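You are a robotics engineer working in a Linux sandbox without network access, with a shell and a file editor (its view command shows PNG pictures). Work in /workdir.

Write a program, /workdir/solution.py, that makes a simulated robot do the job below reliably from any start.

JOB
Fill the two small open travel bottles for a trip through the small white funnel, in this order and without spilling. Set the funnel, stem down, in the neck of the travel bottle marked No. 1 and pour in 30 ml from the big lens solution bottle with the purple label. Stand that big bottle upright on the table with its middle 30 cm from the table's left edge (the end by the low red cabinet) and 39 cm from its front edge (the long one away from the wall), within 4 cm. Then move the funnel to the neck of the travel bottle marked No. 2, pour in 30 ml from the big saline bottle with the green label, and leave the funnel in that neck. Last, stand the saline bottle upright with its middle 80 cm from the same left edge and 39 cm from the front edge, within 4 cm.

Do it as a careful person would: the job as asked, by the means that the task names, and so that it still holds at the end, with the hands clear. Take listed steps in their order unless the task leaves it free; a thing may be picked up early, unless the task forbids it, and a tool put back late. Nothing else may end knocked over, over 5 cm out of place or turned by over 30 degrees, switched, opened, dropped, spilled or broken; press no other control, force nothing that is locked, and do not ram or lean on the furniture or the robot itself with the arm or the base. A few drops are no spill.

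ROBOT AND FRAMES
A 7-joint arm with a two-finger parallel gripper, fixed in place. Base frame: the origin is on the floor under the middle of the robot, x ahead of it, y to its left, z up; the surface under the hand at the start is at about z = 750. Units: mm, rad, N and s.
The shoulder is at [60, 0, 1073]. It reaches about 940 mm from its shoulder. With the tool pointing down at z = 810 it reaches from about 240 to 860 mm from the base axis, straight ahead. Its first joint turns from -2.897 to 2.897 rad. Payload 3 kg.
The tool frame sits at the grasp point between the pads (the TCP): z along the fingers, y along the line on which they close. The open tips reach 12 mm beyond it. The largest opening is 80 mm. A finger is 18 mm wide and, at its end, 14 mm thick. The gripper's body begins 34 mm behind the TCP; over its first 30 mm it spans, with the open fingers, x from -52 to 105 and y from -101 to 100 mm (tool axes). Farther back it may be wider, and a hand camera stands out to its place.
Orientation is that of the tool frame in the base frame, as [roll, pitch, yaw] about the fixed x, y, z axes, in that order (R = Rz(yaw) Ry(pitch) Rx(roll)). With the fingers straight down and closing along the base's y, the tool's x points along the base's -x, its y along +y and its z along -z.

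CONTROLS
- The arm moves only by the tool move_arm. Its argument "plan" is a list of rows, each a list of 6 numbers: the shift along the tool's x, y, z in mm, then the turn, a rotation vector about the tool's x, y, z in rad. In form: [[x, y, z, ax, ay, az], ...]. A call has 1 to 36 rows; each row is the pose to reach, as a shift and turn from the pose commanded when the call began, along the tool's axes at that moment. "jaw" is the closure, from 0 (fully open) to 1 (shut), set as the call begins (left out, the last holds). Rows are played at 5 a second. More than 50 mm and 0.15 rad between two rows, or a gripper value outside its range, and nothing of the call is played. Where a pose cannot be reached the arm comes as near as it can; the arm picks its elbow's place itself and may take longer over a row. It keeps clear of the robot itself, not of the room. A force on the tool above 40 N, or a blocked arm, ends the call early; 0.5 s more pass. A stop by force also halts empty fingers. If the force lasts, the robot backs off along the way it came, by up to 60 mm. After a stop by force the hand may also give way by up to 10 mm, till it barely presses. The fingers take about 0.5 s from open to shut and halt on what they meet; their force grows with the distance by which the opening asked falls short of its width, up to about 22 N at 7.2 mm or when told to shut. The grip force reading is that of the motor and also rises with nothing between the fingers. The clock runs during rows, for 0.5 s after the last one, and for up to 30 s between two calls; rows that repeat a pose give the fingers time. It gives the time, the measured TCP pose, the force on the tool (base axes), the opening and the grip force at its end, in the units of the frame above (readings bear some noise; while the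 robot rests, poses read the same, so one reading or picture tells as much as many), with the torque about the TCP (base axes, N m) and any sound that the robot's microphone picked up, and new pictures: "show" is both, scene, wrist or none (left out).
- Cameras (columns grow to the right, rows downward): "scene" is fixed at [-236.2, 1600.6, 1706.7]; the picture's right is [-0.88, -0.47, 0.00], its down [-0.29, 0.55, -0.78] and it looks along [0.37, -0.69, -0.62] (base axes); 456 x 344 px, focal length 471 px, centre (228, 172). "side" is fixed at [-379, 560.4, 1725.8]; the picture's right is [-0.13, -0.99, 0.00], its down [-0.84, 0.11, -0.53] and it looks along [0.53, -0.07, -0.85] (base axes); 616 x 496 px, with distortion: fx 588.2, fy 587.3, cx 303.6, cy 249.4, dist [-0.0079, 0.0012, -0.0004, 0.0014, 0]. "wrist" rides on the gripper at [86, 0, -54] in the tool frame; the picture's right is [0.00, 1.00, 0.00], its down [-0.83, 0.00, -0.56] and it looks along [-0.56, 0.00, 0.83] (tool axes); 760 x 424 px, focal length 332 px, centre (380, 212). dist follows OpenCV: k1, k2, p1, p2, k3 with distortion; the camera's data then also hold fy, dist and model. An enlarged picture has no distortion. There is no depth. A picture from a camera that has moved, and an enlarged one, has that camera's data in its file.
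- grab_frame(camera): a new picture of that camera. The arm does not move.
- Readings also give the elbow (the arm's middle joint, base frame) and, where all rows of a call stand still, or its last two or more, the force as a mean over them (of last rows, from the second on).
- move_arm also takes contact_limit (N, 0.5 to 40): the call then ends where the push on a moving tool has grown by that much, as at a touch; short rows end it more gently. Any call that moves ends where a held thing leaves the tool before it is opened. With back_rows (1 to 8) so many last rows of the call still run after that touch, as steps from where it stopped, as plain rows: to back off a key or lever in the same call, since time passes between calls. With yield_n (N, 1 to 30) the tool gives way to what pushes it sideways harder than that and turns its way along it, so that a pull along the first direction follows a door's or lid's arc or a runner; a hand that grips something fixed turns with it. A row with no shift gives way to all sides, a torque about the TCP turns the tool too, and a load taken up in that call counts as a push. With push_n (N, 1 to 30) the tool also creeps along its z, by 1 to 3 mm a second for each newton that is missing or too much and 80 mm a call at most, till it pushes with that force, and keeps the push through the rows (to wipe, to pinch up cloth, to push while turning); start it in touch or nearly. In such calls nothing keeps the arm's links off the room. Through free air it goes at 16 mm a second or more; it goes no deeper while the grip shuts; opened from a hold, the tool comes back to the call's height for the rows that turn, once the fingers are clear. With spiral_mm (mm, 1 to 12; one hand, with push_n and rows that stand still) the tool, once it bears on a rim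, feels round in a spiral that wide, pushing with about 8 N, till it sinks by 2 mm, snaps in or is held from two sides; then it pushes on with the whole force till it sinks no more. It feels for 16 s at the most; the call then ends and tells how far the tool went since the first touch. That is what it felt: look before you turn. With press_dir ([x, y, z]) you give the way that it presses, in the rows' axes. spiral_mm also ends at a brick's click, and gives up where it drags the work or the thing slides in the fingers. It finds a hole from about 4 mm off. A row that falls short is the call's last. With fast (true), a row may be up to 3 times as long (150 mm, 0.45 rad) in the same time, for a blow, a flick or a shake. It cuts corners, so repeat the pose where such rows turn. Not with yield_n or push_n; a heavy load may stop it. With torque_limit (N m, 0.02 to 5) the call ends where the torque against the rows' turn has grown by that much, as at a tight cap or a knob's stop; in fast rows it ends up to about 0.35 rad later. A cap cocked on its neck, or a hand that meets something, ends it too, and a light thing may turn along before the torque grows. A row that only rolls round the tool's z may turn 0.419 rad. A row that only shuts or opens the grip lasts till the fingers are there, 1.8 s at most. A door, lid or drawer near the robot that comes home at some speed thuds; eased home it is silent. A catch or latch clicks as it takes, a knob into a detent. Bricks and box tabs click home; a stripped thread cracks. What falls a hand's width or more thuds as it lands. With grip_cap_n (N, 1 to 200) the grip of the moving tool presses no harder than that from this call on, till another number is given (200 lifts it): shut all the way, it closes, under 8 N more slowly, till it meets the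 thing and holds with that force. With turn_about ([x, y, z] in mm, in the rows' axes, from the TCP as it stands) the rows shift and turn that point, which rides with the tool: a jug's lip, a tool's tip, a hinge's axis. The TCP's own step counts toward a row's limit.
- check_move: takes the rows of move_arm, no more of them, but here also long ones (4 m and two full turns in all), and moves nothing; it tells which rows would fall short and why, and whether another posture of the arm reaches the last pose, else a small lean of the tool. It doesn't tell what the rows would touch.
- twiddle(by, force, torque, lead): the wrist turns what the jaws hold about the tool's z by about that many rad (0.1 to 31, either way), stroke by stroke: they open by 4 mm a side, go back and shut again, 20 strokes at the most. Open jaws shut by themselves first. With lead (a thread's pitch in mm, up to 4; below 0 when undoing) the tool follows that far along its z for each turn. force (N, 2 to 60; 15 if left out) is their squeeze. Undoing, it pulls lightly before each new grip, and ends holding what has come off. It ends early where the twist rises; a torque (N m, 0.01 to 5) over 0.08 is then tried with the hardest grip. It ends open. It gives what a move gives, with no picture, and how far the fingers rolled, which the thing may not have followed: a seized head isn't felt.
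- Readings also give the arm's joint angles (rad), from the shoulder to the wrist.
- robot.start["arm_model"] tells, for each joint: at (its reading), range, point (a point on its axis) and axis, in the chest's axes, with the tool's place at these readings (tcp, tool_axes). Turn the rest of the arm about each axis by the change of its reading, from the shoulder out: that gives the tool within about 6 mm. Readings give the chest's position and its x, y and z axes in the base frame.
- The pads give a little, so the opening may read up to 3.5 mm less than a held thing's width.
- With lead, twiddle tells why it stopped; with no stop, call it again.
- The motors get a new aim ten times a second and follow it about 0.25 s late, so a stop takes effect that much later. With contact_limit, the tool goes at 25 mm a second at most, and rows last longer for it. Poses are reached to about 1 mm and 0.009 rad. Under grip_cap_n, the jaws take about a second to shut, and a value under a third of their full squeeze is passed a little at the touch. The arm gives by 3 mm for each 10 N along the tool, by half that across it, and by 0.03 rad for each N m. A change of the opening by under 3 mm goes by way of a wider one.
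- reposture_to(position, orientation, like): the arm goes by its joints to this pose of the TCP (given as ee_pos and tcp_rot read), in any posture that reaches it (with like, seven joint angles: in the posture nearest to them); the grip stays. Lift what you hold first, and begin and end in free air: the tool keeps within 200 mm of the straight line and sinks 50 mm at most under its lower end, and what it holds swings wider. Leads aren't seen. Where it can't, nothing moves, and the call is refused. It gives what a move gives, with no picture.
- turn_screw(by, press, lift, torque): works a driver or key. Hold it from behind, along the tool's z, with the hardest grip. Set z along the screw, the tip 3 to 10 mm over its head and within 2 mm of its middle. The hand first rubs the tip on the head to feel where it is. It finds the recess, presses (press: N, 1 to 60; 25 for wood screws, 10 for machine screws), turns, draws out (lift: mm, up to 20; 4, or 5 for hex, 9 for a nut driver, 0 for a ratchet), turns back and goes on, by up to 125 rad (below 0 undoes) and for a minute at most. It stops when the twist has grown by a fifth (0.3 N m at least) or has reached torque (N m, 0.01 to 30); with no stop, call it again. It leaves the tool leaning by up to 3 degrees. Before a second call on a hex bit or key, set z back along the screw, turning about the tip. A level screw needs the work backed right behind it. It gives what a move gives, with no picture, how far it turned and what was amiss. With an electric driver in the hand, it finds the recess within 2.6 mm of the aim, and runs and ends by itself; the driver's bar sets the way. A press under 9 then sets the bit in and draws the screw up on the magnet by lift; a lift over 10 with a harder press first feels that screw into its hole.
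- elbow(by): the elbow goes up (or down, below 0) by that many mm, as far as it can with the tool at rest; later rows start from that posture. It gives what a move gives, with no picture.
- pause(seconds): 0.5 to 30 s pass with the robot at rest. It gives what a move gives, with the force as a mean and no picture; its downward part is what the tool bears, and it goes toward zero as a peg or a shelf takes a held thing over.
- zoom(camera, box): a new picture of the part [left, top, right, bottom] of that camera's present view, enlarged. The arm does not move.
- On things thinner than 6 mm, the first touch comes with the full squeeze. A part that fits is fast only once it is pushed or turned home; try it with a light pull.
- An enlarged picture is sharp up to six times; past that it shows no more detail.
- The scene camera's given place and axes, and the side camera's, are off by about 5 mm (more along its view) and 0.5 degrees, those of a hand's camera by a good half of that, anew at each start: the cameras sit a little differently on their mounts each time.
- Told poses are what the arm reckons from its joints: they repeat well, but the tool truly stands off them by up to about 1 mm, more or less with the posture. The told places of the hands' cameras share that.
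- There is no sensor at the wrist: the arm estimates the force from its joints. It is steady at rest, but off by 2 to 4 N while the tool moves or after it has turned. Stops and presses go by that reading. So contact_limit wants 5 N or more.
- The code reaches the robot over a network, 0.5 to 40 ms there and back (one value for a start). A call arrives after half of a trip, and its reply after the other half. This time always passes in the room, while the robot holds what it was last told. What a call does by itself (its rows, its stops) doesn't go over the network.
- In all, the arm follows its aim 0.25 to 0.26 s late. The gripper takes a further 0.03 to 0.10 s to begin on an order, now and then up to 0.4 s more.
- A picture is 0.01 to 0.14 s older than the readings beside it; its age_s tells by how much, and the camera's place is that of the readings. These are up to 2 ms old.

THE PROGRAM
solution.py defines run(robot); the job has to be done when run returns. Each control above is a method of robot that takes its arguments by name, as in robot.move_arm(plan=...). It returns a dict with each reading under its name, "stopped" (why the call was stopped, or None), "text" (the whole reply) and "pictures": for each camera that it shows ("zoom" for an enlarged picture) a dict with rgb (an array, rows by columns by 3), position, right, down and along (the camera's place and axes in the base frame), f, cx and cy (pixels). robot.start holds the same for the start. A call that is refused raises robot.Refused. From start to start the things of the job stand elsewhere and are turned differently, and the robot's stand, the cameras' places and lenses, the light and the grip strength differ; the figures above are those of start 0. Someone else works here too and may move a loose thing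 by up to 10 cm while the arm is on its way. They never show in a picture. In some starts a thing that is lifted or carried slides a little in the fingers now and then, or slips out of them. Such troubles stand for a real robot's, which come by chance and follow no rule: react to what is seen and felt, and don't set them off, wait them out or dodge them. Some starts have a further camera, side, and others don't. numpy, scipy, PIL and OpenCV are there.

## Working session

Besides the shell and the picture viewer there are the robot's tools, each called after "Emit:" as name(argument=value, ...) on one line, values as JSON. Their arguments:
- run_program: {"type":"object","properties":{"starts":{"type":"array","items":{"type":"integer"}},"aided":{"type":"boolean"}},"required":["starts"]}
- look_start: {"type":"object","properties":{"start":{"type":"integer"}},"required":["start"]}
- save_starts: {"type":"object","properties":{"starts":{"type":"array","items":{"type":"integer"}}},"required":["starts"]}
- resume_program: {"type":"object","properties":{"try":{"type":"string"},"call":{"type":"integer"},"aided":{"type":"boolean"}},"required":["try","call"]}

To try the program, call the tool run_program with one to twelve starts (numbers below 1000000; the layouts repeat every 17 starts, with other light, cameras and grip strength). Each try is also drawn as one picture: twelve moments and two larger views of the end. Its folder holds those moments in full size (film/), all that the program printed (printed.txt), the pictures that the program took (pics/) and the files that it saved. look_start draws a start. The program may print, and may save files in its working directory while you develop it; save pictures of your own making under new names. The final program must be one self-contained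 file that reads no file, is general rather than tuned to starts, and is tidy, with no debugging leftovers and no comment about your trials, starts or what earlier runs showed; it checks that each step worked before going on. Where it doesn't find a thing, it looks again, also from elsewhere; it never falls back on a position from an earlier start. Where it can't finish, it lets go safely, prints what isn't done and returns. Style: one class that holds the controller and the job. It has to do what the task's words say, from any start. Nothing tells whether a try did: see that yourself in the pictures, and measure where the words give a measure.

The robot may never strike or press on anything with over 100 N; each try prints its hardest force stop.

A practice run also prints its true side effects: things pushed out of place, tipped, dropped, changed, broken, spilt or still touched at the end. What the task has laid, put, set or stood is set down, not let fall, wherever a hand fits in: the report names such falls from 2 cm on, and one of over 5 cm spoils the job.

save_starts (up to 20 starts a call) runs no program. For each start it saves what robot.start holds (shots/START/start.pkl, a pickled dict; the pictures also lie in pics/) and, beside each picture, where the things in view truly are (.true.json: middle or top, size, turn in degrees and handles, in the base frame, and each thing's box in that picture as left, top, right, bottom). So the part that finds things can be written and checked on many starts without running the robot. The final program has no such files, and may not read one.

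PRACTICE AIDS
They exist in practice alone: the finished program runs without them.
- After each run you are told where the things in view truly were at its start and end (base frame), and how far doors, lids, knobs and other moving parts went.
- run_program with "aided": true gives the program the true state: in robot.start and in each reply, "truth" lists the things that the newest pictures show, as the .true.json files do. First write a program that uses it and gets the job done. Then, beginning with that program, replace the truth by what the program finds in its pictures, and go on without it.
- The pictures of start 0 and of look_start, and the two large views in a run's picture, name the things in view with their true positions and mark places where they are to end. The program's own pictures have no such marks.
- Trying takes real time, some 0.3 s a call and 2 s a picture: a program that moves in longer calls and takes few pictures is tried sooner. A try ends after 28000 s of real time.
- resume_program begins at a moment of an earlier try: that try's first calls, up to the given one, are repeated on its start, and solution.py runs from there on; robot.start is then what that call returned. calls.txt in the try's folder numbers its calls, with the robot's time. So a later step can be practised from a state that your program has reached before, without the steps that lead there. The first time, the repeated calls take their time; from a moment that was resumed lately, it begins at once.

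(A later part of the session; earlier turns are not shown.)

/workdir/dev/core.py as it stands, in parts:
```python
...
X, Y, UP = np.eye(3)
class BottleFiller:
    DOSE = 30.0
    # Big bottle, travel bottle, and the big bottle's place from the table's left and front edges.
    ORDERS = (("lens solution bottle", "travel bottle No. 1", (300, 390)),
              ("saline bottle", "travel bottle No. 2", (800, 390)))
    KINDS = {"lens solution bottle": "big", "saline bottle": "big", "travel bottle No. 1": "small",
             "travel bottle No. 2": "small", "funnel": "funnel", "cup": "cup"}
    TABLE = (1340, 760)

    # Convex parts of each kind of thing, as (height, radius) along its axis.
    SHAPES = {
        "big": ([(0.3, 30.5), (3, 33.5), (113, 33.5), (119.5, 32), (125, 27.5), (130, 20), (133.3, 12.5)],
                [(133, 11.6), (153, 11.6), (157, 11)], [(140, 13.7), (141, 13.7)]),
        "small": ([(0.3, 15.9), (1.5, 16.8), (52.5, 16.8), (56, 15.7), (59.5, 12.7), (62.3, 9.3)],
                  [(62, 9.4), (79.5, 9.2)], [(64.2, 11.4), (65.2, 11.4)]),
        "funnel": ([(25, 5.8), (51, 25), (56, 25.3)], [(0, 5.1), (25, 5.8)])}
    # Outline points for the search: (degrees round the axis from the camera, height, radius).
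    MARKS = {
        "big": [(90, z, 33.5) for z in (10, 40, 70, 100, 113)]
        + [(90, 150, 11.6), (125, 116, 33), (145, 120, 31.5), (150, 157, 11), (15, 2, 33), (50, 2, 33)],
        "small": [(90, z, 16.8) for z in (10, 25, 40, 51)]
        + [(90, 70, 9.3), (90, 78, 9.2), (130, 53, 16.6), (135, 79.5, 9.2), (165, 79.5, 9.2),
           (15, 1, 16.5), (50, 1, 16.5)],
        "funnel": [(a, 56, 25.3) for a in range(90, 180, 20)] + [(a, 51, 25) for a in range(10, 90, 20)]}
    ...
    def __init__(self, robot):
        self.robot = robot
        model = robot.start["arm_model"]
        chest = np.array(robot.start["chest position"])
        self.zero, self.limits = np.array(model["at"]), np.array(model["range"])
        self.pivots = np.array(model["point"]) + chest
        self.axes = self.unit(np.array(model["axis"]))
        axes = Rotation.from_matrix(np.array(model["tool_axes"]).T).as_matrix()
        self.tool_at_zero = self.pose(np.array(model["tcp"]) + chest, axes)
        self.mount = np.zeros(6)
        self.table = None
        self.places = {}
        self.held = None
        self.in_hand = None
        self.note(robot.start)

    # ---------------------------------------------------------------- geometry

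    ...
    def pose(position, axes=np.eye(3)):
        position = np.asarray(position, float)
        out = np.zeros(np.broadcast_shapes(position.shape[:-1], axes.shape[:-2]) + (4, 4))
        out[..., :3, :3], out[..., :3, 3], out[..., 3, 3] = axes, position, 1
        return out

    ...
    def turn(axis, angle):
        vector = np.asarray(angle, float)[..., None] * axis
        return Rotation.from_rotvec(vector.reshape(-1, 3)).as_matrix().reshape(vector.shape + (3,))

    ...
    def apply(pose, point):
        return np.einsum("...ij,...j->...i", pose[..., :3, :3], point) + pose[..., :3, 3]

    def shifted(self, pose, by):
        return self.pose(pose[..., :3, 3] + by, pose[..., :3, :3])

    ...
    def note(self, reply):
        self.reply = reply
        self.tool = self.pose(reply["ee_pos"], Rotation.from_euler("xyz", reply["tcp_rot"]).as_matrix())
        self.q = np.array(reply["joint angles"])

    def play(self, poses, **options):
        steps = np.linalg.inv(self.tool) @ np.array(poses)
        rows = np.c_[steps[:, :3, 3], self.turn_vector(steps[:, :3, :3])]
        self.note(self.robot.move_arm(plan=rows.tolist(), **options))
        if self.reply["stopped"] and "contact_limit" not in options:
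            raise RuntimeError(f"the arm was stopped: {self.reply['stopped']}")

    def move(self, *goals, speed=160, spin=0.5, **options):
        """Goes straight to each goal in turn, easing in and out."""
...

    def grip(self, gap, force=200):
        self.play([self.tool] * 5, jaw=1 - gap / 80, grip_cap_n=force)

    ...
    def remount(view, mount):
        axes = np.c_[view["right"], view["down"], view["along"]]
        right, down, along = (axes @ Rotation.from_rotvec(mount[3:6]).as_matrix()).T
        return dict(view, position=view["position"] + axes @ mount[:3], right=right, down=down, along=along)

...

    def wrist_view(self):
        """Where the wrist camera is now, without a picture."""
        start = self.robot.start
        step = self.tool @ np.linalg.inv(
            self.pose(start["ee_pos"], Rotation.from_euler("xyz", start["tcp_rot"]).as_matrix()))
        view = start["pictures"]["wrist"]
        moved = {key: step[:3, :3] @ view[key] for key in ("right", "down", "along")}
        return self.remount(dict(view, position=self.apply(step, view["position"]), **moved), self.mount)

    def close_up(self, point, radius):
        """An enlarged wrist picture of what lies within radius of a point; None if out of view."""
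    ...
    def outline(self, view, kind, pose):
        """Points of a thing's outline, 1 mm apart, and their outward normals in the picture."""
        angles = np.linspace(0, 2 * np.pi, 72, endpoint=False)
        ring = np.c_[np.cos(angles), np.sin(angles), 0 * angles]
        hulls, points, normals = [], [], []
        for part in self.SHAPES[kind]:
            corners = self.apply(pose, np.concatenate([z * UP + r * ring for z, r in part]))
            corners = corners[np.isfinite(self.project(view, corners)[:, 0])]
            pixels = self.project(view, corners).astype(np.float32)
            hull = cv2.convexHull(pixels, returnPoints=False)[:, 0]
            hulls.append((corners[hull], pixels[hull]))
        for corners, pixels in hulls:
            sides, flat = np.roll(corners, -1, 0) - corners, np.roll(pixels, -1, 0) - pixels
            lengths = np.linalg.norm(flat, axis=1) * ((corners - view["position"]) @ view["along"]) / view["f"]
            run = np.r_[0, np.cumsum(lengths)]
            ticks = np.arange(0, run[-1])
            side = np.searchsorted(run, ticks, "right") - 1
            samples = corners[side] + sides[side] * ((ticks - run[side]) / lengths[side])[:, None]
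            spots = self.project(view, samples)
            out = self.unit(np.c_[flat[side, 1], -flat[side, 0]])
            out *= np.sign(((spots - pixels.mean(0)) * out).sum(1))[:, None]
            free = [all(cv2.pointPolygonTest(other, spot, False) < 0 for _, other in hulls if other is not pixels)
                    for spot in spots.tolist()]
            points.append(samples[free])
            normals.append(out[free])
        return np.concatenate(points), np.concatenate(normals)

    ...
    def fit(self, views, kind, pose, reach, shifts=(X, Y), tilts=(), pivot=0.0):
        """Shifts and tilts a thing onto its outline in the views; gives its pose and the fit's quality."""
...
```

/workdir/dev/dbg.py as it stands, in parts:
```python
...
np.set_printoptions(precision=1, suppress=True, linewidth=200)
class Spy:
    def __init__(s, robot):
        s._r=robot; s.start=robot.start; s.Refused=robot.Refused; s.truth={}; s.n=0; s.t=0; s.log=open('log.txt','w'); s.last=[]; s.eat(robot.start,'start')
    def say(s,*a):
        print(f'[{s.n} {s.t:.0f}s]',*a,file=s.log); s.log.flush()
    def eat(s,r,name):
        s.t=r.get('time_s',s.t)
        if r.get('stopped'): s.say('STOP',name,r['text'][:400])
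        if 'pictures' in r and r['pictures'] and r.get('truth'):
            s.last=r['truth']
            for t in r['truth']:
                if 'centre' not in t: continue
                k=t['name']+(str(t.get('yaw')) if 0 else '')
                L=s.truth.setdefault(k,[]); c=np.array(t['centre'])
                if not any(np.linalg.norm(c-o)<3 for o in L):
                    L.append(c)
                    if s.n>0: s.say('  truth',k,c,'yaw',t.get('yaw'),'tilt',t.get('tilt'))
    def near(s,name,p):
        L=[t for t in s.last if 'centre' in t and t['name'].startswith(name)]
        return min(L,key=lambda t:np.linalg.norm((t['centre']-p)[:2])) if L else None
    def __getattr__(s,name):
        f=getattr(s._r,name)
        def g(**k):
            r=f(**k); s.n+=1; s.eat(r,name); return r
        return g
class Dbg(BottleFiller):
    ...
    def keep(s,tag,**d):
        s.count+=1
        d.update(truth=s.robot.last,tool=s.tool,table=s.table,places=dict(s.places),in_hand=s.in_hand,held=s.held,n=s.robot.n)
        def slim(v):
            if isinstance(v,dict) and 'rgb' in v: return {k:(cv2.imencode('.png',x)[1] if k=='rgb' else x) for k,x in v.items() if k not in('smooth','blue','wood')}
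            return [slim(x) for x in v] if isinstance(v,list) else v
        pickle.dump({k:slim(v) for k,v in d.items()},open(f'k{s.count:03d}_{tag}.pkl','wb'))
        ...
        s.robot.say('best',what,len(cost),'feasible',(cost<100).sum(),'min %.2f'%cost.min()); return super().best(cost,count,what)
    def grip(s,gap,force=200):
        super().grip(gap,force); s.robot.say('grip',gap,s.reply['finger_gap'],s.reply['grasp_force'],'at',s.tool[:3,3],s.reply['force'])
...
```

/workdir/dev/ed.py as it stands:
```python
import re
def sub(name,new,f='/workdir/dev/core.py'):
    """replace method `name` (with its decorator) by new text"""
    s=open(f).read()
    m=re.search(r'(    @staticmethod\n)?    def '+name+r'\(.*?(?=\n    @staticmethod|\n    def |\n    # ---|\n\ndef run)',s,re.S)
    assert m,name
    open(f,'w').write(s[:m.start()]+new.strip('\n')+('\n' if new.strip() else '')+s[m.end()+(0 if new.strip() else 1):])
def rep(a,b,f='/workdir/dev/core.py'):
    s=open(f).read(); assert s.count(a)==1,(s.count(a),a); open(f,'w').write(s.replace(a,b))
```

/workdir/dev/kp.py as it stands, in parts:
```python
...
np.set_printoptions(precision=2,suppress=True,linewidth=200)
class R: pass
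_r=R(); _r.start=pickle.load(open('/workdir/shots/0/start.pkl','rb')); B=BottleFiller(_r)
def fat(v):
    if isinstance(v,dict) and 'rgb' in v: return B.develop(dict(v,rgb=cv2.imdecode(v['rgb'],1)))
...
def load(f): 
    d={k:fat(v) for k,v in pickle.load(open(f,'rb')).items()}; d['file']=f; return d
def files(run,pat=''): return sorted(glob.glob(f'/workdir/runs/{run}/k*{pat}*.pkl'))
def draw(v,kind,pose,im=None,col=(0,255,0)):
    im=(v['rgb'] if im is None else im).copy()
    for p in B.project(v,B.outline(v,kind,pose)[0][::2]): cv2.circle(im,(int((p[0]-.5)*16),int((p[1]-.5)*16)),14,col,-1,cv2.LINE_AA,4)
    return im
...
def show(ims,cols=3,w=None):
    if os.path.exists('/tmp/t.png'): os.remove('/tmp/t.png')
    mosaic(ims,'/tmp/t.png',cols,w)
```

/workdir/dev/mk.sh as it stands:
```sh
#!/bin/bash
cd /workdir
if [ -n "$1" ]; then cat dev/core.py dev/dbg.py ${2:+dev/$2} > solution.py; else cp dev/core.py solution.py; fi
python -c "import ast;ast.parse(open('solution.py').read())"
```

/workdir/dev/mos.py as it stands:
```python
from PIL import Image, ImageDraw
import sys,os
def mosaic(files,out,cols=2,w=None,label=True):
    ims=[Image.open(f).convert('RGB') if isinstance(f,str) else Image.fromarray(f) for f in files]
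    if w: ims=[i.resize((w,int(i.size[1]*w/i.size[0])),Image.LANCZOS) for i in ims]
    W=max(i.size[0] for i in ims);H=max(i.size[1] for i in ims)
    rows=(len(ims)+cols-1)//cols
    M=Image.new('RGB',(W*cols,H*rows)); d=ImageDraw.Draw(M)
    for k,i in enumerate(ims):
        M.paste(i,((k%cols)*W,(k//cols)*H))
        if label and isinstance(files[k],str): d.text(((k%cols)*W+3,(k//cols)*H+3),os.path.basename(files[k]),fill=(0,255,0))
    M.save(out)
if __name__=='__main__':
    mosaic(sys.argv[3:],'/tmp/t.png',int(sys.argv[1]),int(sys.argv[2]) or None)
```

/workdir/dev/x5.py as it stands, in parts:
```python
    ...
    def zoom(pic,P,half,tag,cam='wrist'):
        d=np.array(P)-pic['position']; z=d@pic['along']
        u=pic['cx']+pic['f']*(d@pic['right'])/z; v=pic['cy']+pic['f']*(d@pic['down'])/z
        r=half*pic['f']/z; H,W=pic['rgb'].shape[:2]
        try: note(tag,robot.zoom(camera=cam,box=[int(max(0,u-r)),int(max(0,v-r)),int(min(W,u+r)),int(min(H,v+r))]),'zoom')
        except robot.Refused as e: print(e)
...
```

Emit:
resume_program(try="runs/008_start0", call=40, aided=true)

```text
start 0: the program ran to its end; ended at 131 s after 34 calls; force stops 0; side effects: travel tipped; travel was pushed out of place; picture: runs/009_start0/film.png
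truly, at the start (base frame, mm): small funnel middle [184.0, 467.0, 782.0], turned -45.0 degrees; travel bottle middle [277.0, 598.0, 790.0], turned 99.0 degrees; lens solution bottle middle [188.0, 655.0, 828.0], turned 118.0 degrees; table top [343.0, 739.0, 750.0], turned -45.0 degrees; travel bottle middle [328.0, 519.0, 790.0], turned 16.0 degrees; saline bottle middle [487.0, 279.0, 828.0], turned 48.0 degrees; dosing cup middle [184.0, 467.0, 771.0], turned -45.0 degrees
truly, at the end (base frame, mm): small funnel middle [295.0, 634.0, 765.0], turned 61.0 degrees; travel bottle middle [246.0, 556.0, 767.0], turned 144.0 degrees; lens solution bottle middle [188.0, 655.0, 828.0], turned 118.0 degrees; table top [343.0, 739.0, 750.0], turned -45.0 degrees; travel bottle middle [328.0, 519.0, 790.0], turned 16.0 degrees; saline bottle middle [487.0, 279.0, 828.0], turned 48.0 degrees; dosing cup middle [184.0, 467.0, 771.0], turned -45.0 degrees; lens solution bottle flip lid middle [478.0, 794.0, 771.0], turned to -0.0 degrees (shut 0.0, open 150.0); lens solution bottle cap middle [479.0, 794.0, 759.0], turned -45.0 degrees; saline bottle flip lid middle [422.0, 850.0, 771.0], turned to -0.0 degrees (shut 0.0, open 150.0); saline bottle cap middle [422.0, 851.0, 759.0], turned -45.0 degrees; travel bottle cap middle [578.0, 695.0, 761.0], turned -45.0 degrees; travel bottle cap middle [634.0, 639.0, 761.0], turned -45.0 degrees
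truly, parts that move: lens solution bottle flip lid turns from 0 (shut) to 150 (open) degrees: -0 at the start, -0 to -0 on the way, -0 at the end; saline bottle flip lid turns from 0 (shut) to 150 (open) degrees: -0 at the start, -0 to -0 on the way, -0 at the end
(0, 0) [276.2 599.4 873.6] [1.7, 1.5, 1.1] [([276.0, 599.0, 848.0], 1), ([277.0, 598.0, 790.0], 0)]
  out [277.1 598.2 890. ] [1.6, 1.0, -0.6] [([277.0, 598.0, 865.0], 1), ([277.0, 598.0, 790.0], 0)]
(1.5, 0) [278.2 598.3 874. ] [0.7, 2.0, 1.1] [([281.0, 601.0, 854.0], 8), ([280.0, 601.0, 791.0], 5)]
  out [278.2 599.7 889.6] [0.8, 2.5, 0.0] [([281.0, 602.0, 870.0], 8), ([277.0, 598.0, 790.0], 0)]
(0, -2.5) [276.1 596.1 874.6] [1.8, 3.1, 2.3] [([281.0, 601.0, 858.0], 14), ([279.0, 600.0, 790.0], 4)]
  out [275.7 596.8 889.2] [0.6, 2.0, -0.8] [([281.0, 601.0, 872.0], 14), ([277.0, 598.0, 790.0], 0)]
in [276.3 599.1 868.1] [0.7, 0.9, -0.8] [([282.0, 603.0, 852.0], 14), ([276.0, 597.0, 790.0], 1)]
let go [276.3 599.1 868.1] [1.1, 0.7, -0.6] [([294.0, 619.0, 828.0], 33), ([276.0, 597.0, 790.0], 2)]
10 s [276.3 599.1 868.1] [1.1, 0.7, -0.6] [([294.0, 619.0, 828.0], 33), ([276.0, 597.0, 790.0], 1)]
held [276.9 598.6 861. ] [0.4, 2.2, -0.1] []
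up 6 [276.5 598.9 866.4] [0.7, 3.6, -0.9] []
5 s [276.5 598.9 866.4] [0.7, 3.6, -0.9] []
up 15 [276.7 598.6 876.2] [0.3, 2.5, -1.0] []
```

```bash
cd /workdir/dev
cat > e2.py <<'E'

def run(robot):
    spy=Spy(robot); b=Dbg(spy); b.table=b.pose((0,0,750.)); b.mount=np.r_[1.4,2.3,-4,np.radians([-.07,-.05,.11])]
    R=b.tool[:3,:3]; M=np.array([277,598,829.5]); print(b.q)
    at=lambda a,z,d=(0,0,0):b.pose(np.r_[276.5,598.9,z]+R@d,b.turn(UP,a)@R)
    for a,z,d in ((0,912,(0,0,0)),(-1.57,912,(0,0,0)),(1.0,912,(0,0,0)),(0,912,(0,0,0)),(0,912,(50,0,0)),(0,912,(0,0,0)),(0,895,(0,0,0)),(0,887,(0,0,0))):
        b.move(at(a,z,d),at(a,z,d)); print(b.tool[:3,3])
        b.keep('mouth',view=b.close_up(M-(0,0,8),22),whole=b.close_up(M-(0,0,25),55),fun=b.close_up(b.apply(b.tool,(0,0,25)),45))
E
./mk.sh d e2.py
```

```text
(no output)
```

Emit:
resume_program(try="runs/008_start0", call=40, aided=true)

```text
start 0: the program crashed; ended at 76 s after 2 calls; force stops 0; side effects: funnel is still touched; picture: runs/010_start0/film.png
truly, at the start (base frame, mm): small funnel middle [184.0, 467.0, 782.0], turned -45.0 degrees; travel bottle middle [277.0, 598.0, 790.0], turned 99.0 degrees; lens solution bottle middle [188.0, 655.0, 828.0], turned 118.0 degrees; table top [343.0, 739.0, 750.0], turned -45.0 degrees; travel bottle middle [328.0, 519.0, 790.0], turned 16.0 degrees; saline bottle middle [487.0, 279.0, 828.0], turned 48.0 degrees; dosing cup middle [184.0, 467.0, 771.0], turned -45.0 degrees
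truly, at the end (base frame, mm): small funnel middle [276.0, 599.0, 887.0], turned 60.0 degrees; travel bottle middle [277.0, 598.0, 790.0], turned 99.0 degrees; lens solution bottle middle [188.0, 655.0, 828.0], turned 118.0 degrees; table top [343.0, 739.0, 750.0], turned -45.0 degrees; travel bottle middle [328.0, 519.0, 790.0], turned 16.0 degrees; saline bottle middle [487.0, 279.0, 828.0], turned 48.0 degrees; dosing cup middle [184.0, 467.0, 771.0], turned -45.0 degrees; lens solution bottle flip lid middle [478.0, 794.0, 771.0], turned to -0.0 degrees (shut 0.0, open 150.0); lens solution bottle cap middle [479.0, 794.0, 759.0], turned -45.0 degrees; saline bottle flip lid middle [422.0, 850.0, 771.0], turned to -0.0 degrees (shut 0.0, open 150.0); saline bottle cap middle [422.0, 851.0, 759.0], turned -45.0 degrees; travel bottle cap middle [578.0, 695.0, 761.0], turned -45.0 degrees; travel bottle cap middle [634.0, 639.0, 761.0], turned -45.0 degrees
truly, parts that move: lens solution bottle flip lid turns from 0 (shut) to 150 (open) degrees: -0 at the start, -0 to -0 on the way, -0 at the end; saline bottle flip lid turns from 0 (shut) to 150 (open) degrees: -0 at the start, -0 to -0 on the way, -0 at the end
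[ 0.8  0.5  0.5  1.9 -0.3  0.8 -0.9]
[275.9 599.1 912.5]
Traceback (most recent call last):
  File "solution.py", line 832, in run
    b.keep('mouth',view=b.close_up(M-(0,0,8),22),whole=b.close_up(M-(0,0,25),55),fun=b.close_up(b.apply(b.tool,(0,0,25)),45))
                        ~~~~~~~~~~^^^^^^^^^^^^^^
  File "solution.py", line 352, in close_up
    view = self.wrist_view()
  File "solution.py", line 346, in wrist_view
    view = start["pictures"]["wrist"]
           ~~~~~~~~~~~~~~~~~^^^^^^^^^
KeyError: 'wrist'
```

```bash
cd /workdir/dev; python - <<'E'
from kp import *
D=[load(f) for f in files('010_start0','mouth')]
show([D[i]['view']['rgb'][:,170:590] for i in (0,1,4,7)],4)
E
```

```text
Traceback (most recent call last):
  File "<stdin>", line 3, in <module>
IndexError: list index out of range
```

View /tmp/t.png

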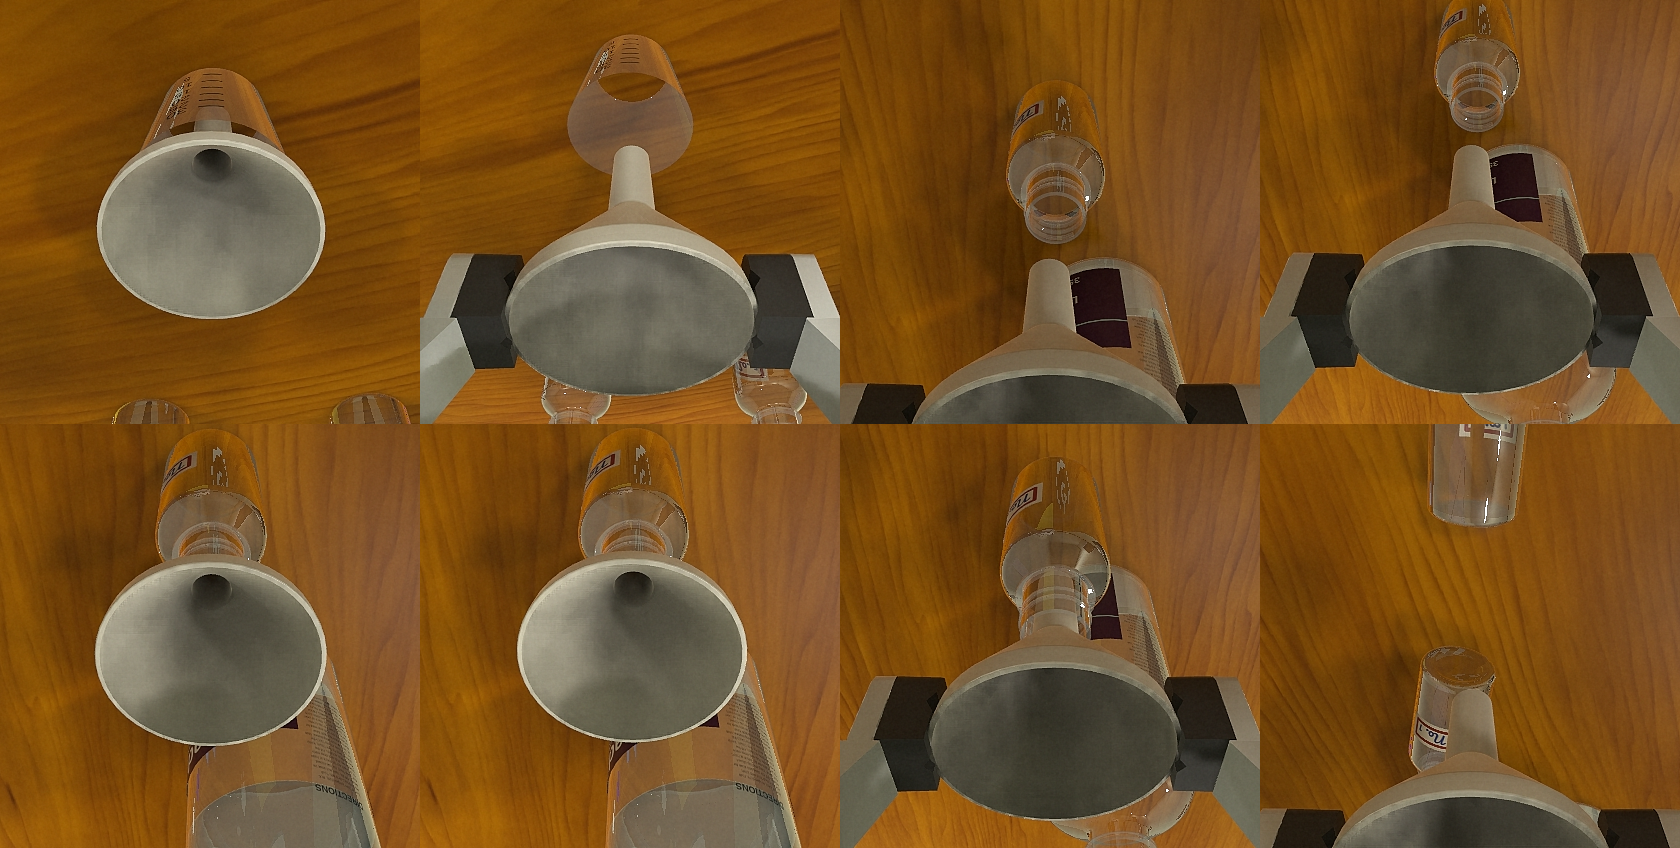

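```bash
cd /workdir/dev; rm -f /tmp/t.png; python - <<'E'
from ed import *
sub('wrist_view','''
    def wrist_view(self):
        """Where the wrist camera is now, without a new picture."""
        picture, tool = self.first_picture
        step = self.tool @ np.linalg.inv(tool)
        moved = {key: step[:3, :3] @ picture[key] for key in ("right", "down", "along")}
        return self.remount(dict(picture, position=self.apply(step, picture["position"]), **moved), self.mount)
''')
rep('''        self.note(robot.start)
''','''        self.note(robot.start)
        self.first_picture = robot.grab_frame(camera="wrist")["pictures"]["wrist"], self.tool
''')
rep("class R: pass\n","class R:\n    def grab_frame(s,camera): return s.start\n",'kp.py')
rep("    def grip(s,gap","""    def note(s,reply):
        super().note(reply)
        if s.table is not None:
            with open('state.txt','a') as f: print(s.robot.n,repr({k:(v.tolist() if isinstance(v,np.ndarray) else {a:np.asarray(c).tolist() for a,c in v.items()} if isinstance(v,dict) else v) for k,v in vars(s).items() if k in STATE}),file=f)
    def restore(s,d):
        for k,v in d.items(): setattr(s,k,np.array(v) if isinstance(v,list) else {a:np.array(c) for a,c in v.items()} if isinstance(v,dict) else v)
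        return s
    def grip(s,gap""",'dbg.py')
rep("class Spy:","STATE=('table','mount','places','held','in_hand')\nclass Spy:",'dbg.py')
E
cat > res.sh <<'E'
#!/bin/bash
# res.sh RUN CALL script : builds solution.py with the state of that call as S
cd /workdir; cat dev/core.py dev/dbg.py > solution.py
echo "S=$(awk -v n=$2 '$1<=n{l=$0} END{sub(/^[0-9]+ /,"",l); print l}' runs/$1/state.txt | sed 's/np.float64//g')" >> solution.py; cat dev/$3 >> solution.py
E
chmod +x res.sh; ./mk.sh d e2.py
```

```text
(no output)
```

Emit:
resume_program(try="runs/008_start0", call=40)

```text
start 0: the program ran to its end; ended at 108 s after 41 calls; force stops 0; side effects: funnel is still touched; picture: runs/011_start0/film.png
truly, at the start (base frame, mm): small funnel middle [184.0, 467.0, 782.0], turned -45.0 degrees; travel bottle middle [277.0, 598.0, 790.0], turned 99.0 degrees; lens solution bottle middle [188.0, 655.0, 828.0], turned 118.0 degrees; table top [343.0, 739.0, 750.0], turned -45.0 degrees; travel bottle middle [328.0, 519.0, 790.0], turned 16.0 degrees; saline bottle middle [487.0, 279.0, 828.0], turned 48.0 degrees; dosing cup middle [184.0, 467.0, 771.0], turned -45.0 degrees
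truly, at the end (base frame, mm): small funnel middle [277.0, 598.0, 862.0], turned 60.0 degrees; travel bottle middle [277.0, 598.0, 790.0], turned 99.0 degrees; lens solution bottle middle [188.0, 655.0, 828.0], turned 118.0 degrees; table top [343.0, 739.0, 750.0], turned -45.0 degrees; travel bottle middle [328.0, 519.0, 790.0], turned 16.0 degrees; saline bottle middle [487.0, 279.0, 828.0], turned 48.0 degrees; dosing cup middle [184.0, 467.0, 771.0], turned -45.0 degrees; lens solution bottle flip lid middle [478.0, 794.0, 771.0], turned to -0.0 degrees (shut 0.0, open 150.0); lens solution bottle cap middle [479.0, 794.0, 759.0], turned -45.0 degrees; saline bottle flip lid middle [422.0, 850.0, 771.0], turned to -0.0 degrees (shut 0.0, open 150.0); saline bottle cap middle [422.0, 851.0, 759.0], turned -45.0 degrees; travel bottle cap middle [578.0, 695.0, 761.0], turned -45.0 degrees; travel bottle cap middle [634.0, 639.0, 761.0], turned -45.0 degrees
truly, parts that move: lens solution bottle flip lid turns from 0 (shut) to 150 (open) degrees: -0 at the start, -0 to -0 on the way, -0 at the end; saline bottle flip lid turns from 0 (shut) to 150 (open) degrees: -0 at the start, -0 to -0 on the way, -0 at the end
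[ 0.8  0.5  0.5  1.9 -0.3  0.8 -0.9]
[275.9 599.3 912.3]
[276.7 599.  912. ]
[276.4 599.1 911.5]
[276.3 598.6 911.8]
[311.6 563.7 911.4]
[277.  598.5 912.2]
[277.  598.4 894.6]
[276.8 598.6 887.3]
```

```bash
cd /workdir/dev; python - <<'E'
from kp import *
D=[load(f) for f in files('011_start0','mouth')]
show([D[i]['view']['rgb'][:,210:550] for i in (0,1,4,7)],4)
E
```

```text
(no output)
```

View /tmp/t.png

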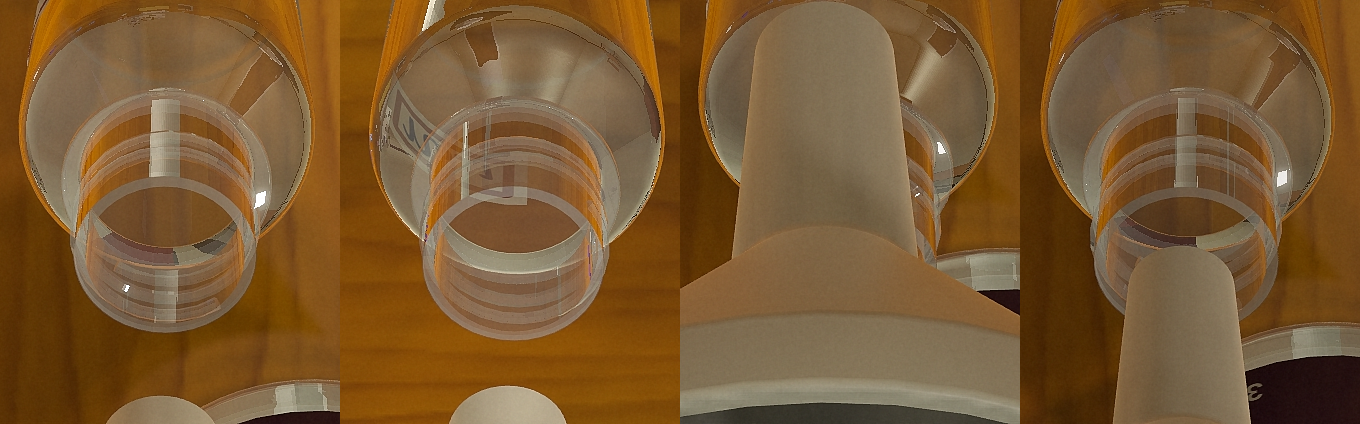

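```bash
cd /workdir/dev; python - <<'E'
from ed import *
rep('''        "funnel": ([(25, 5.8), (51, 25), (56, 25.3)], [(0, 5.1), (25, 5.8)])}''','''        "funnel": ([(25, 5.8), (51, 25), (56, 25.3)], [(0, 5.1), (25, 5.8)]),
        "mouth": ([(0, 9.3)], [(0, -8.1)])}''')
rep("as (height, radius) along its axis.","as (height, radius) along its axis; holes have a radius below 0.")
rep("hulls.append((corners[hull], pixels[hull]))\n        for corners, pixels in hulls:","hulls.append((corners[hull], pixels[hull], np.sign(part[0][1])))\n        for corners, pixels, solid in hulls:")
rep("out *= np.sign(","out *= solid * np.sign(")
rep('''            free = [all(cv2.pointPolygonTest(other, spot, False) < 0 for _, other in hulls if other is not pixels)
                    for spot in spots.tolist()]''','''            others = [other for _, other, _ in hulls if other is not pixels and solid > 0]
            free = [all(cv2.pointPolygonTest(other, spot, False) < 0 for other in others) for spot in spots.tolist()]''')
E
python - <<'E'
from kp import *
D=[load(f) for f in files('011_start0','mouth')]
M=B.pose((277,598.5,829.5))
for key in ('view','whole'):
  for i in (0,1,2,3,5,6):
    p,q=B.fit([D[i][key]],'mouth',M,2.5); p2,q2=B.fit([D[i]['whole']],'small',B.pose((277,598.5,750)),3); print(key,i,p[:3,3],'%.2f'%q,p2[:3,3])
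  for pr in ((0,1),(1,2),(2,3),(1,3),(1,5),(0,1,2)):
    p,q=B.fit([D[i][key] for i in pr],'mouth',M,2.5,(X,Y,UP)); print(pr,p[:3,3],'%.2f'%q)
for r in (9.1,9.2,9.3,9.4):
  for ri in (7.9,8.0,8.1,8.2):
    B.SHAPES['mouth']=([(0,r)],[(0,-ri)]); print(r,ri,'%.3f'%B.fit([D[i]['view'] for i in (0,1,2)],'mouth',M,2,(X,Y,UP))[1],end=' | ')
print()
for d in D:
    p,q=B.fit([d['fun']],'funnel',d['tool']@B.pose((0,0,54),np.diag([1.,-1,-1])),3,(X,Y,UP),(X,Y),50); h=np.linalg.inv(d['tool'])@p; print(h[:3,3],np.degrees(h[:2,2]),'%.2f'%q)
show([draw(d['fun'],'funnel',p)],1)
E
```

```text
view 0 [276.77 598.98 829.5 ] 0.79 [276.97 599.   750.  ]
view 1 [277.31 599.66 829.5 ] 0.88 [277.04 599.59 750.  ]
view 2 [277.73 598.43 829.5 ] 0.82 [277.68 598.49 750.  ]
view 3 [276.98 598.8  829.5 ] 0.80 [277.19 598.74 750.  ]
view 5 [276.96 598.81 829.5 ] 0.79 [277.19 598.75 750.  ]
view 6 [277.07 598.79 829.5 ] 0.66 [277.27 598.87 750.  ]
(0, 1) [277.03 599.1  829.91] 0.74
(1, 2) [277.61 598.6  829.46] 0.56
(2, 3) [277.31 598.54 829.33] 0.70
(1, 3) [277.14 599.12 829.65] 0.70
(1, 5) [277.14 599.13 829.64] 0.69
(0, 1, 2) [277.13 599.03 829.9 ] 0.59
whole 0 [276.77 598.97 829.5 ] 0.73 [276.97 599.   750.  ]
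whole 1 [277.33 599.56 829.5 ] 0.82 [277.04 599.59 750.  ]
whole 2 [277.72 598.42 829.5 ] 0.77 [277.68 598.49 750.  ]
whole 3 [277.   598.82 829.5 ] 0.73 [277.19 598.74 750.  ]
whole 5 [277.02 598.8  829.5 ] 0.73 [277.19 598.75 750.  ]
whole 6 [277.07 598.81 829.5 ] 0.60 [277.27 598.87 750.  ]
(0, 1) [277.07 599.04 830.04] 0.70
(1, 2) [277.53 598.93 829.67] 0.56
(2, 3) [277.33 598.58 829.4 ] 0.66
(1, 3) [277.2  599.08 829.75] 0.67
(1, 5) [277.19 599.08 829.78] 0.67
(0, 1, 2) [277.22 599.01 829.91] 0.57
9.1 7.9 0.588 | 9.1 8.0 0.595 | 9.1 8.1 0.587 | 9.1 8.2 0.579 | 9.2 7.9 0.592 | 9.2 8.0 0.600 | 9.2 8.1 0.592 | 9.2 8.2 0.583 | 9.3 7.9 0.585 | 9.3 8.0 0.592 | 9.3 8.1 0.584 | 9.3 8.2 0.574 | 9.4 7.9 0.566 | 9.4 8.0 0.574 | 9.4 8.1 0.565 | 9.4 8.2 0.563 | 
[ 0.32 -0.43 53.39] [-0.39  0.71] 0.81
[-0.04  0.25 53.89] [0.22 0.72] 0.83
[ 0.75 -0.5  53.88] [-0.2   0.64] 0.71
[ 0.63 -0.38 53.48] [-0.39  0.73] 0.82
[ 0.36 -0.51 53.55] [-0.23  0.7 ] 0.66
[ 0.5  -0.51 53.76] [-0.42  0.74] 0.81
[ 0.4  -0.49 53.53] [-0.18  0.74] 0.79
[ 0.3  -0.46 53.39] [-0.4   0.73] 0.76
```

```bash
cd /workdir/dev; python - <<'E'
from kp import *
import warnings,json; warnings.simplefilter('ignore')
np.set_printoptions(precision=5)
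D=[load(f) for f in files('011_start0','mouth')]
for d in D[:5]:
    v=d['fun']; T=np.linalg.inv(d['tool'])
    print(Rotation.from_matrix(d['tool'][:3,:3]).as_euler('xyz'),B.apply(T,v['position']),T[:3,:3]@v['along'],v['f'],v['cx'])
print(open(sorted(glob.glob('../runs/011_start0/pics/*zoom.json'))[-1]).read()[:500])
print(B.robot.start['pictures']['wrist']['along'],B.robot.start['tcp_rot'],B.robot.start['joint angles'])
E
```

```text
[-3.14   0.004 -0.789] [ 85.91032   1.2184  -58.64295] [-0.56382  0.00008  0.82597] 553.5 386.7
[-3.135  0.007 -2.366] [ 86.47001   1.81743 -58.51017] [-0.56424  0.00082  0.82558] 553.5 386.7
[-3.136  0.007  0.217] [ 86.5711    1.25119 -58.40514] [-0.563   -0.0011   0.82658] 553.5 386.7
[ 3.141  0.    -0.789] [ 86.19814   1.2667  -58.49985] [-0.56408  0.00003  0.82571] 553.5 386.7
[-3.131  0.005 -0.796] [ 86.15278   1.11992 -58.42948] [-0.56467  0.00018  0.82527] 553.5 386.7
{"position": [336.9, 537.6, 941.0], "right": [-0.7119, -0.7023, -0.0018], "down": [-0.5798, 0.5863, 0.5658], "along": [-0.3962, 0.4038, -0.8246], "f": 553.5, "cx": 386.7, "cy": 98.5, "age_s": 0.044}
[ 0.5628  0.0021 -0.8266] [3.14, 0.0, 3.14] [1.033, -0.075, 0.035, 2.096, 0.003, 1.119, 1.068]
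```

```bash
cd /workdir/dev; sed -i 's/"mouth": (\[(0, 9.3)\], \[(0, -8.1)\])/"mouth": ([(0, 9.2)], [(0, -8.0)])/' core.py; cat > e3.py <<'E'

def run(robot):
    np.set_printoptions(precision=2)
    b=BottleFiller(robot); b.table=b.pose((0,0,750.)); b.mount=np.r_[1.4,2.3,-4,np.radians([-.07,-.05,.11])]
    M=np.array([277,598.8,829.5])
    for row in ([0,0,0],[0,0,0],[0,0,0],[5,0,0],[-5,0,0],[0,0,0],[-5,0,0],[5,0,0],[0,0,-20],[0,0,20],[0,0,0],[.3,0,0],[.3,0,0],[.3,0,0],[0,.3,0],[0,.3,0]):
        b.note(robot.move_arm(plan=[row+[0,0,0]]*3))
        v=b.close_up(M-(0,0,8),22); p,q=b.fit([v],'mouth',b.pose(M),2.5)
        A=np.c_[v['right'],v['down'],v['along']]
        print(row,b.tool[:3,3],np.array(b.reply['tcp_rot'])[1:]*1000,'cam',b.apply(np.linalg.inv(b.tool),v['position']),'M',p[:2,3],'M in cam',((p[:3,3]-v['position'])@A)[:2])
E
./mk.sh d e3.py
```

```text
(no output)
```

Emit:
resume_program(try="runs/008_start0", call=40)

```text
start 0: the program ran to its end; ended at 92 s after 33 calls; force stops 0; side effects: funnel is still touched; picture: runs/012_start0/film.png
truly, at the start (base frame, mm): small funnel middle [184.0, 467.0, 782.0], turned -45.0 degrees; travel bottle middle [277.0, 598.0, 790.0], turned 99.0 degrees; lens solution bottle middle [188.0, 655.0, 828.0], turned 118.0 degrees; table top [343.0, 739.0, 750.0], turned -45.0 degrees; travel bottle middle [328.0, 519.0, 790.0], turned 16.0 degrees; saline bottle middle [487.0, 279.0, 828.0], turned 48.0 degrees; dosing cup middle [184.0, 467.0, 771.0], turned -45.0 degrees
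truly, at the end (base frame, mm): small funnel middle [279.0, 598.0, 886.0], turned 60.0 degrees; travel bottle middle [277.0, 598.0, 790.0], turned 99.0 degrees; lens solution bottle middle [188.0, 655.0, 828.0], turned 118.0 degrees; table top [343.0, 739.0, 750.0], turned -45.0 degrees; travel bottle middle [328.0, 519.0, 790.0], turned 16.0 degrees; saline bottle middle [487.0, 279.0, 828.0], turned 48.0 degrees; dosing cup middle [184.0, 467.0, 771.0], turned -45.0 degrees; lens solution bottle flip lid middle [478.0, 794.0, 771.0], turned to -0.0 degrees (shut 0.0, open 150.0); lens solution bottle cap middle [479.0, 794.0, 759.0], turned -45.0 degrees; saline bottle flip lid middle [422.0, 850.0, 771.0], turned to -0.0 degrees (shut 0.0, open 150.0); saline bottle cap middle [422.0, 851.0, 759.0], turned -45.0 degrees; travel bottle cap middle [578.0, 695.0, 761.0], turned -45.0 degrees; travel bottle cap middle [634.0, 639.0, 761.0], turned -45.0 degrees
truly, parts that move: lens solution bottle flip lid turns from 0 (shut) to 150 (open) degrees: -0 at the start, -0 to -0 on the way, -0 at the end; saline bottle flip lid turns from 0 (shut) to 150 (open) degrees: -0 at the start, -0 to -0 on the way, -0 at the end
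[0, 0, 0] [278.  599.2 911.6] [   4. -789.] cam [ 86.12   1.01 -58.44] M [276.95 598.98] M in cam [ 0.01 -7.89]
[0, 0, 0] [278.  599.2 911.6] [   4. -789.] cam [ 86.12   1.01 -58.44] M [276.96 598.99] M in cam [ 0.01 -7.89]
[0, 0, 0] [278.  599.2 911.6] [   4. -789.] cam [ 86.12   1.01 -58.44] M [276.91 599.06] M in cam [-0.01 -7.83]
[5, 0, 0] [281.3 596.  911.3] [   4. -789.] cam [ 86.33   1.22 -58.84] M [276.94 598.84] M in cam [-0.01 -4.13]
[-5, 0, 0] [278.  599.1 911.5] [   4. -789.] cam [ 86.05   1.08 -58.44] M [276.91 598.83] M in cam [-0.01 -7.91]
[0, 0, 0] [278.  599.1 911.5] [   4. -789.] cam [ 86.12   1.   -58.44] M [276.95 598.85] M in cam [ 0.02 -7.86]
[-5, 0, 0] [274.8 602.8 911.5] [   4. -789.] cam [ 86.19   1.22 -58.64] M [276.89 598.93] M in cam [  0.2 -11.9]
[5, 0, 0] [278.2 599.4 911.4] [   4. -789.] cam [ 86.19   1.36 -58.54] M [276.94 598.84] M in cam [ 0.06 -7.89]
[0, 0, -20] [278.  599.1 931.9] [   4. -789.] cam [ 86.05   1.22 -58.44] M [276.84 598.94] M in cam [ -0.07 -19.43]
[0, 0, 20] [278.  599.3 911.8] [   4. -789.] cam [ 86.19   1.22 -58.34] M [276.97 598.85] M in cam [-0.02 -8.07]
[0, 0, 0] [278.1 599.3 911.9] [   4. -789.] cam [ 86.12   1.29 -58.34] M [276.94 598.84] M in cam [ 0.02 -8.11]
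[0.3, 0, 0] [278.1 599.3 911.8] [   4. -789.] cam [ 86.12   1.29 -58.44] M [276.95 598.85] M in cam [ 0.01 -8.11]
[0.3, 0, 0] [278.1 599.3 911.8] [   4. -789.] cam [ 86.12   1.29 -58.44] M [276.94 598.83] M in cam [ 0.03 -8.11]
[0.3, 0, 0] [278.6 598.5 911.6] [   4. -789.] cam [ 86.26   1.29 -58.74] M [277.03 598.87] M in cam [-0.27 -7.33]
[0, 0.3, 0] [278.6 598.5 911.6] [   4. -789.] cam [ 86.26   1.29 -58.64] M [277.07 598.87] M in cam [-0.3  -7.29]
[0, 0.3, 0] [278.6 598.5 911.6] [   4. -789.] cam [ 86.19   1.22 -58.74] M [277.05 598.99] M in cam [-0.3  -7.33]
```

```bash
cd /workdir/dev
python - <<'E'
from ed import *
rep('''    def grip(self, gap, force=200):''','''    def nudge(self, *shifts, **options):
        """Shifts the commanded pose by each vector in turn, resting at the end."""
        way = np.cumsum(np.repeat(shifts, 4, 0) / 4, 0)
        self.play(self.shifted(self.tool, np.r_[way, way[-1:]]), **options)

    def grip(self, gap, force=200):''')
E
cat > e4.py <<'E'

def run(robot):
    np.set_printoptions(precision=2)
    b=BottleFiller(robot); b.table=b.pose((0,0,750.)); b.mount=np.r_[1.4,2.3,-4,np.radians([-.07,-.05,.11])]
    M=np.array([277,598.8,829.5]); T=b.tool; ax,ay=T[:3,0],T[:3,1]; V=[]
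    b.in_hand=b.pose((0.3,-.4,53.5),np.diag([1.,-1,-1]))
    for s in (-35,35,0):
        b.move(b.shifted(T,s*ay)); V.append(b.close_up(M,22))
    p,q=b.fit(V,'mouth',b.pose(M),2.5,(X,Y,UP)); M=p[:3,3]; print('mouth',M,q,b.fit(V[:2],'mouth',b.pose(M),2.5,(X,Y,UP))[0][:3,3])
    def tip():
        p=b.tool@b.in_hand; v=b.close_up(b.apply(p,22*UP),45); p,q=b.fit([v],'funnel',p,2,(X,Y,UP),(X,Y),50); b.in_hand=np.linalg.inv(b.tool)@p
        A=np.c_[v['right'],v['down'],v['along']]; return p[:3,3],(p[:3,3]-v['position'])@A,q
    loc=lambda d:np.array([d@ax,d@ay,d[2]])
    t,c,q=tip(); print(loc(t-M),c,q)
    b.nudge(M+12*UP-t,-9*UP)
    for dx,dy in ((0,0),(.6,0),(-.6,0),(0,.6),(0,-.6),(1,0),(-1,0),(0,1),(0,-1),(1.4,0),(-1.4,0),(0,1.4),(0,-1.4)):
        for k in range(3):
            t,c,q=tip(); e=M+dx*ax+dy*ay+2*UP-t
            if np.linalg.norm(e[:2])<.2 or k==2: break
            b.nudge(e+8*UP,-8*UP)
        b.nudge((M[2]-2-t[2])*UP); t2,c2,q2=tip(); b.nudge(10*UP,-6*UP)
        print((dx,dy),k,'before',loc(t-M),'in',loc(t2-M),'slip',c2-c,'q %.2f %.2f'%(q,q2))
E
./mk.sh d e4.py
```

```text
(no output)
```

Emit:
resume_program(try="runs/008_start0", call=40)

```text
start 0: the program ran to its end; ended at 194 s after 113 calls; force stops 0; side effects: funnel is still touched; picture: runs/013_start0/film.png
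truly, at the start (base frame, mm): small funnel middle [184.0, 467.0, 782.0], turned -45.0 degrees; travel bottle middle [277.0, 598.0, 790.0], turned 99.0 degrees; lens solution bottle middle [188.0, 655.0, 828.0], turned 118.0 degrees; table top [343.0, 739.0, 750.0], turned -45.0 degrees; travel bottle middle [328.0, 519.0, 790.0], turned 16.0 degrees; saline bottle middle [487.0, 279.0, 828.0], turned 48.0 degrees; dosing cup middle [184.0, 467.0, 771.0], turned -45.0 degrees
truly, at the end (base frame, mm): small funnel middle [278.0, 599.0, 860.0], turned 60.0 degrees; travel bottle middle [278.0, 599.0, 790.0], turned 99.0 degrees; lens solution bottle middle [188.0, 655.0, 828.0], turned 118.0 degrees; table top [343.0, 739.0, 750.0], turned -45.0 degrees; travel bottle middle [328.0, 519.0, 790.0], turned 16.0 degrees; saline bottle middle [487.0, 279.0, 828.0], turned 48.0 degrees; dosing cup middle [184.0, 467.0, 771.0], turned -45.0 degrees; lens solution bottle flip lid middle [478.0, 794.0, 771.0], turned to -0.0 degrees (shut 0.0, open 150.0); lens solution bottle cap middle [479.0, 794.0, 759.0], turned -45.0 degrees; saline bottle flip lid middle [422.0, 850.0, 771.0], turned to -0.0 degrees (shut 0.0, open 150.0); saline bottle cap middle [422.0, 851.0, 759.0], turned -45.0 degrees; travel bottle cap middle [578.0, 695.0, 761.0], turned -45.0 degrees; travel bottle cap middle [634.0, 639.0, 761.0], turned -45.0 degrees
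truly, parts that move: lens solution bottle flip lid turns from 0 (shut) to 150 (open) degrees: -0 at the start, -0 to -0 on the way, -0 at the end; saline bottle flip lid turns from 0 (shut) to 150 (open) degrees: -0 at the start, -0 to -0 on the way, -0 at the end
mouth [277.11 598.7  829.67] 0.7892078854782943 [277.05 598.67 829.65]
[ 0.07 -1.34 27.84] [ -1.71   7.27 140.99] 0.8309539187828014
(0, 0) 2 before [-0.23  0.17  2.23] in [-0.44  0.02 -1.76] slip [0.01 0.1  0.2 ] q 0.76 0.76
(0.6, 0) 2 before [ 0.88 -0.37  2.53] in [ 0.61  0.56 -2.38] slip [0.03 0.08 0.18] q 0.75 0.76
(-0.6, 0) 2 before [-1.22  0.53  1.79] in [-1.38  0.27 -0.33] slip [0.14 0.07 0.06] q 0.76 0.76
(0, 0.6) 2 before [0.46 0.79 1.51] in [ 0.13  0.97 -0.35] slip [ 0.05  0.11 -0.01] q 0.77 0.76
(0, -0.6) 2 before [ 0.07 -0.64  1.99] in [-0.18 -0.87 -1.59] slip [-0.07  0.16  0.22] q 0.75 0.77
(1, 0) 2 before [ 0.85 -0.74  1.88] in [ 0.94 -0.44 -1.94] slip [ 0.02  0.1  -0.  ] q 0.76 0.76
(-1, 0) 2 before [-0.53 -0.14  1.72] in [-1.09 -0.32 -0.44] slip [0.03 0.11 0.27] q 0.75 0.75
(0, 1) 2 before [0.15 1.06 1.94] in [-0.39  0.89 -0.43] slip [0.33 0.2  0.04] q 0.76 0.76
(0, -1) 2 before [ 0.38 -1.19  2.22] in [-0.39 -1.76 -0.57] slip [-0.07  0.19  0.25] q 0.76 0.76
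(1.4, 0) 2 before [1.34 0.43 2.27] in [ 1.89  0.14 -0.52] slip [ 0.09 -0.5  -0.52] q 0.76 0.77
(-1.4, 0) 2 before [-2.05 -0.32  1.56] in [-2.12 -0.42 -0.35] slip [ 0.09 -0.16 -0.25] q 0.76 0.74
(0, 1.4) 2 before [-0.23  1.49  1.86] in [-0.77  1.24 -0.28] slip [-0.04  0.31  0.39] q 0.76 0.77
(0, -1.4) 2 before [ 0.4  -1.1   1.74] in [ 0.76 -1.47 -1.78] slip [-0.02 -0.01  0.03] q 0.77 0.76
```

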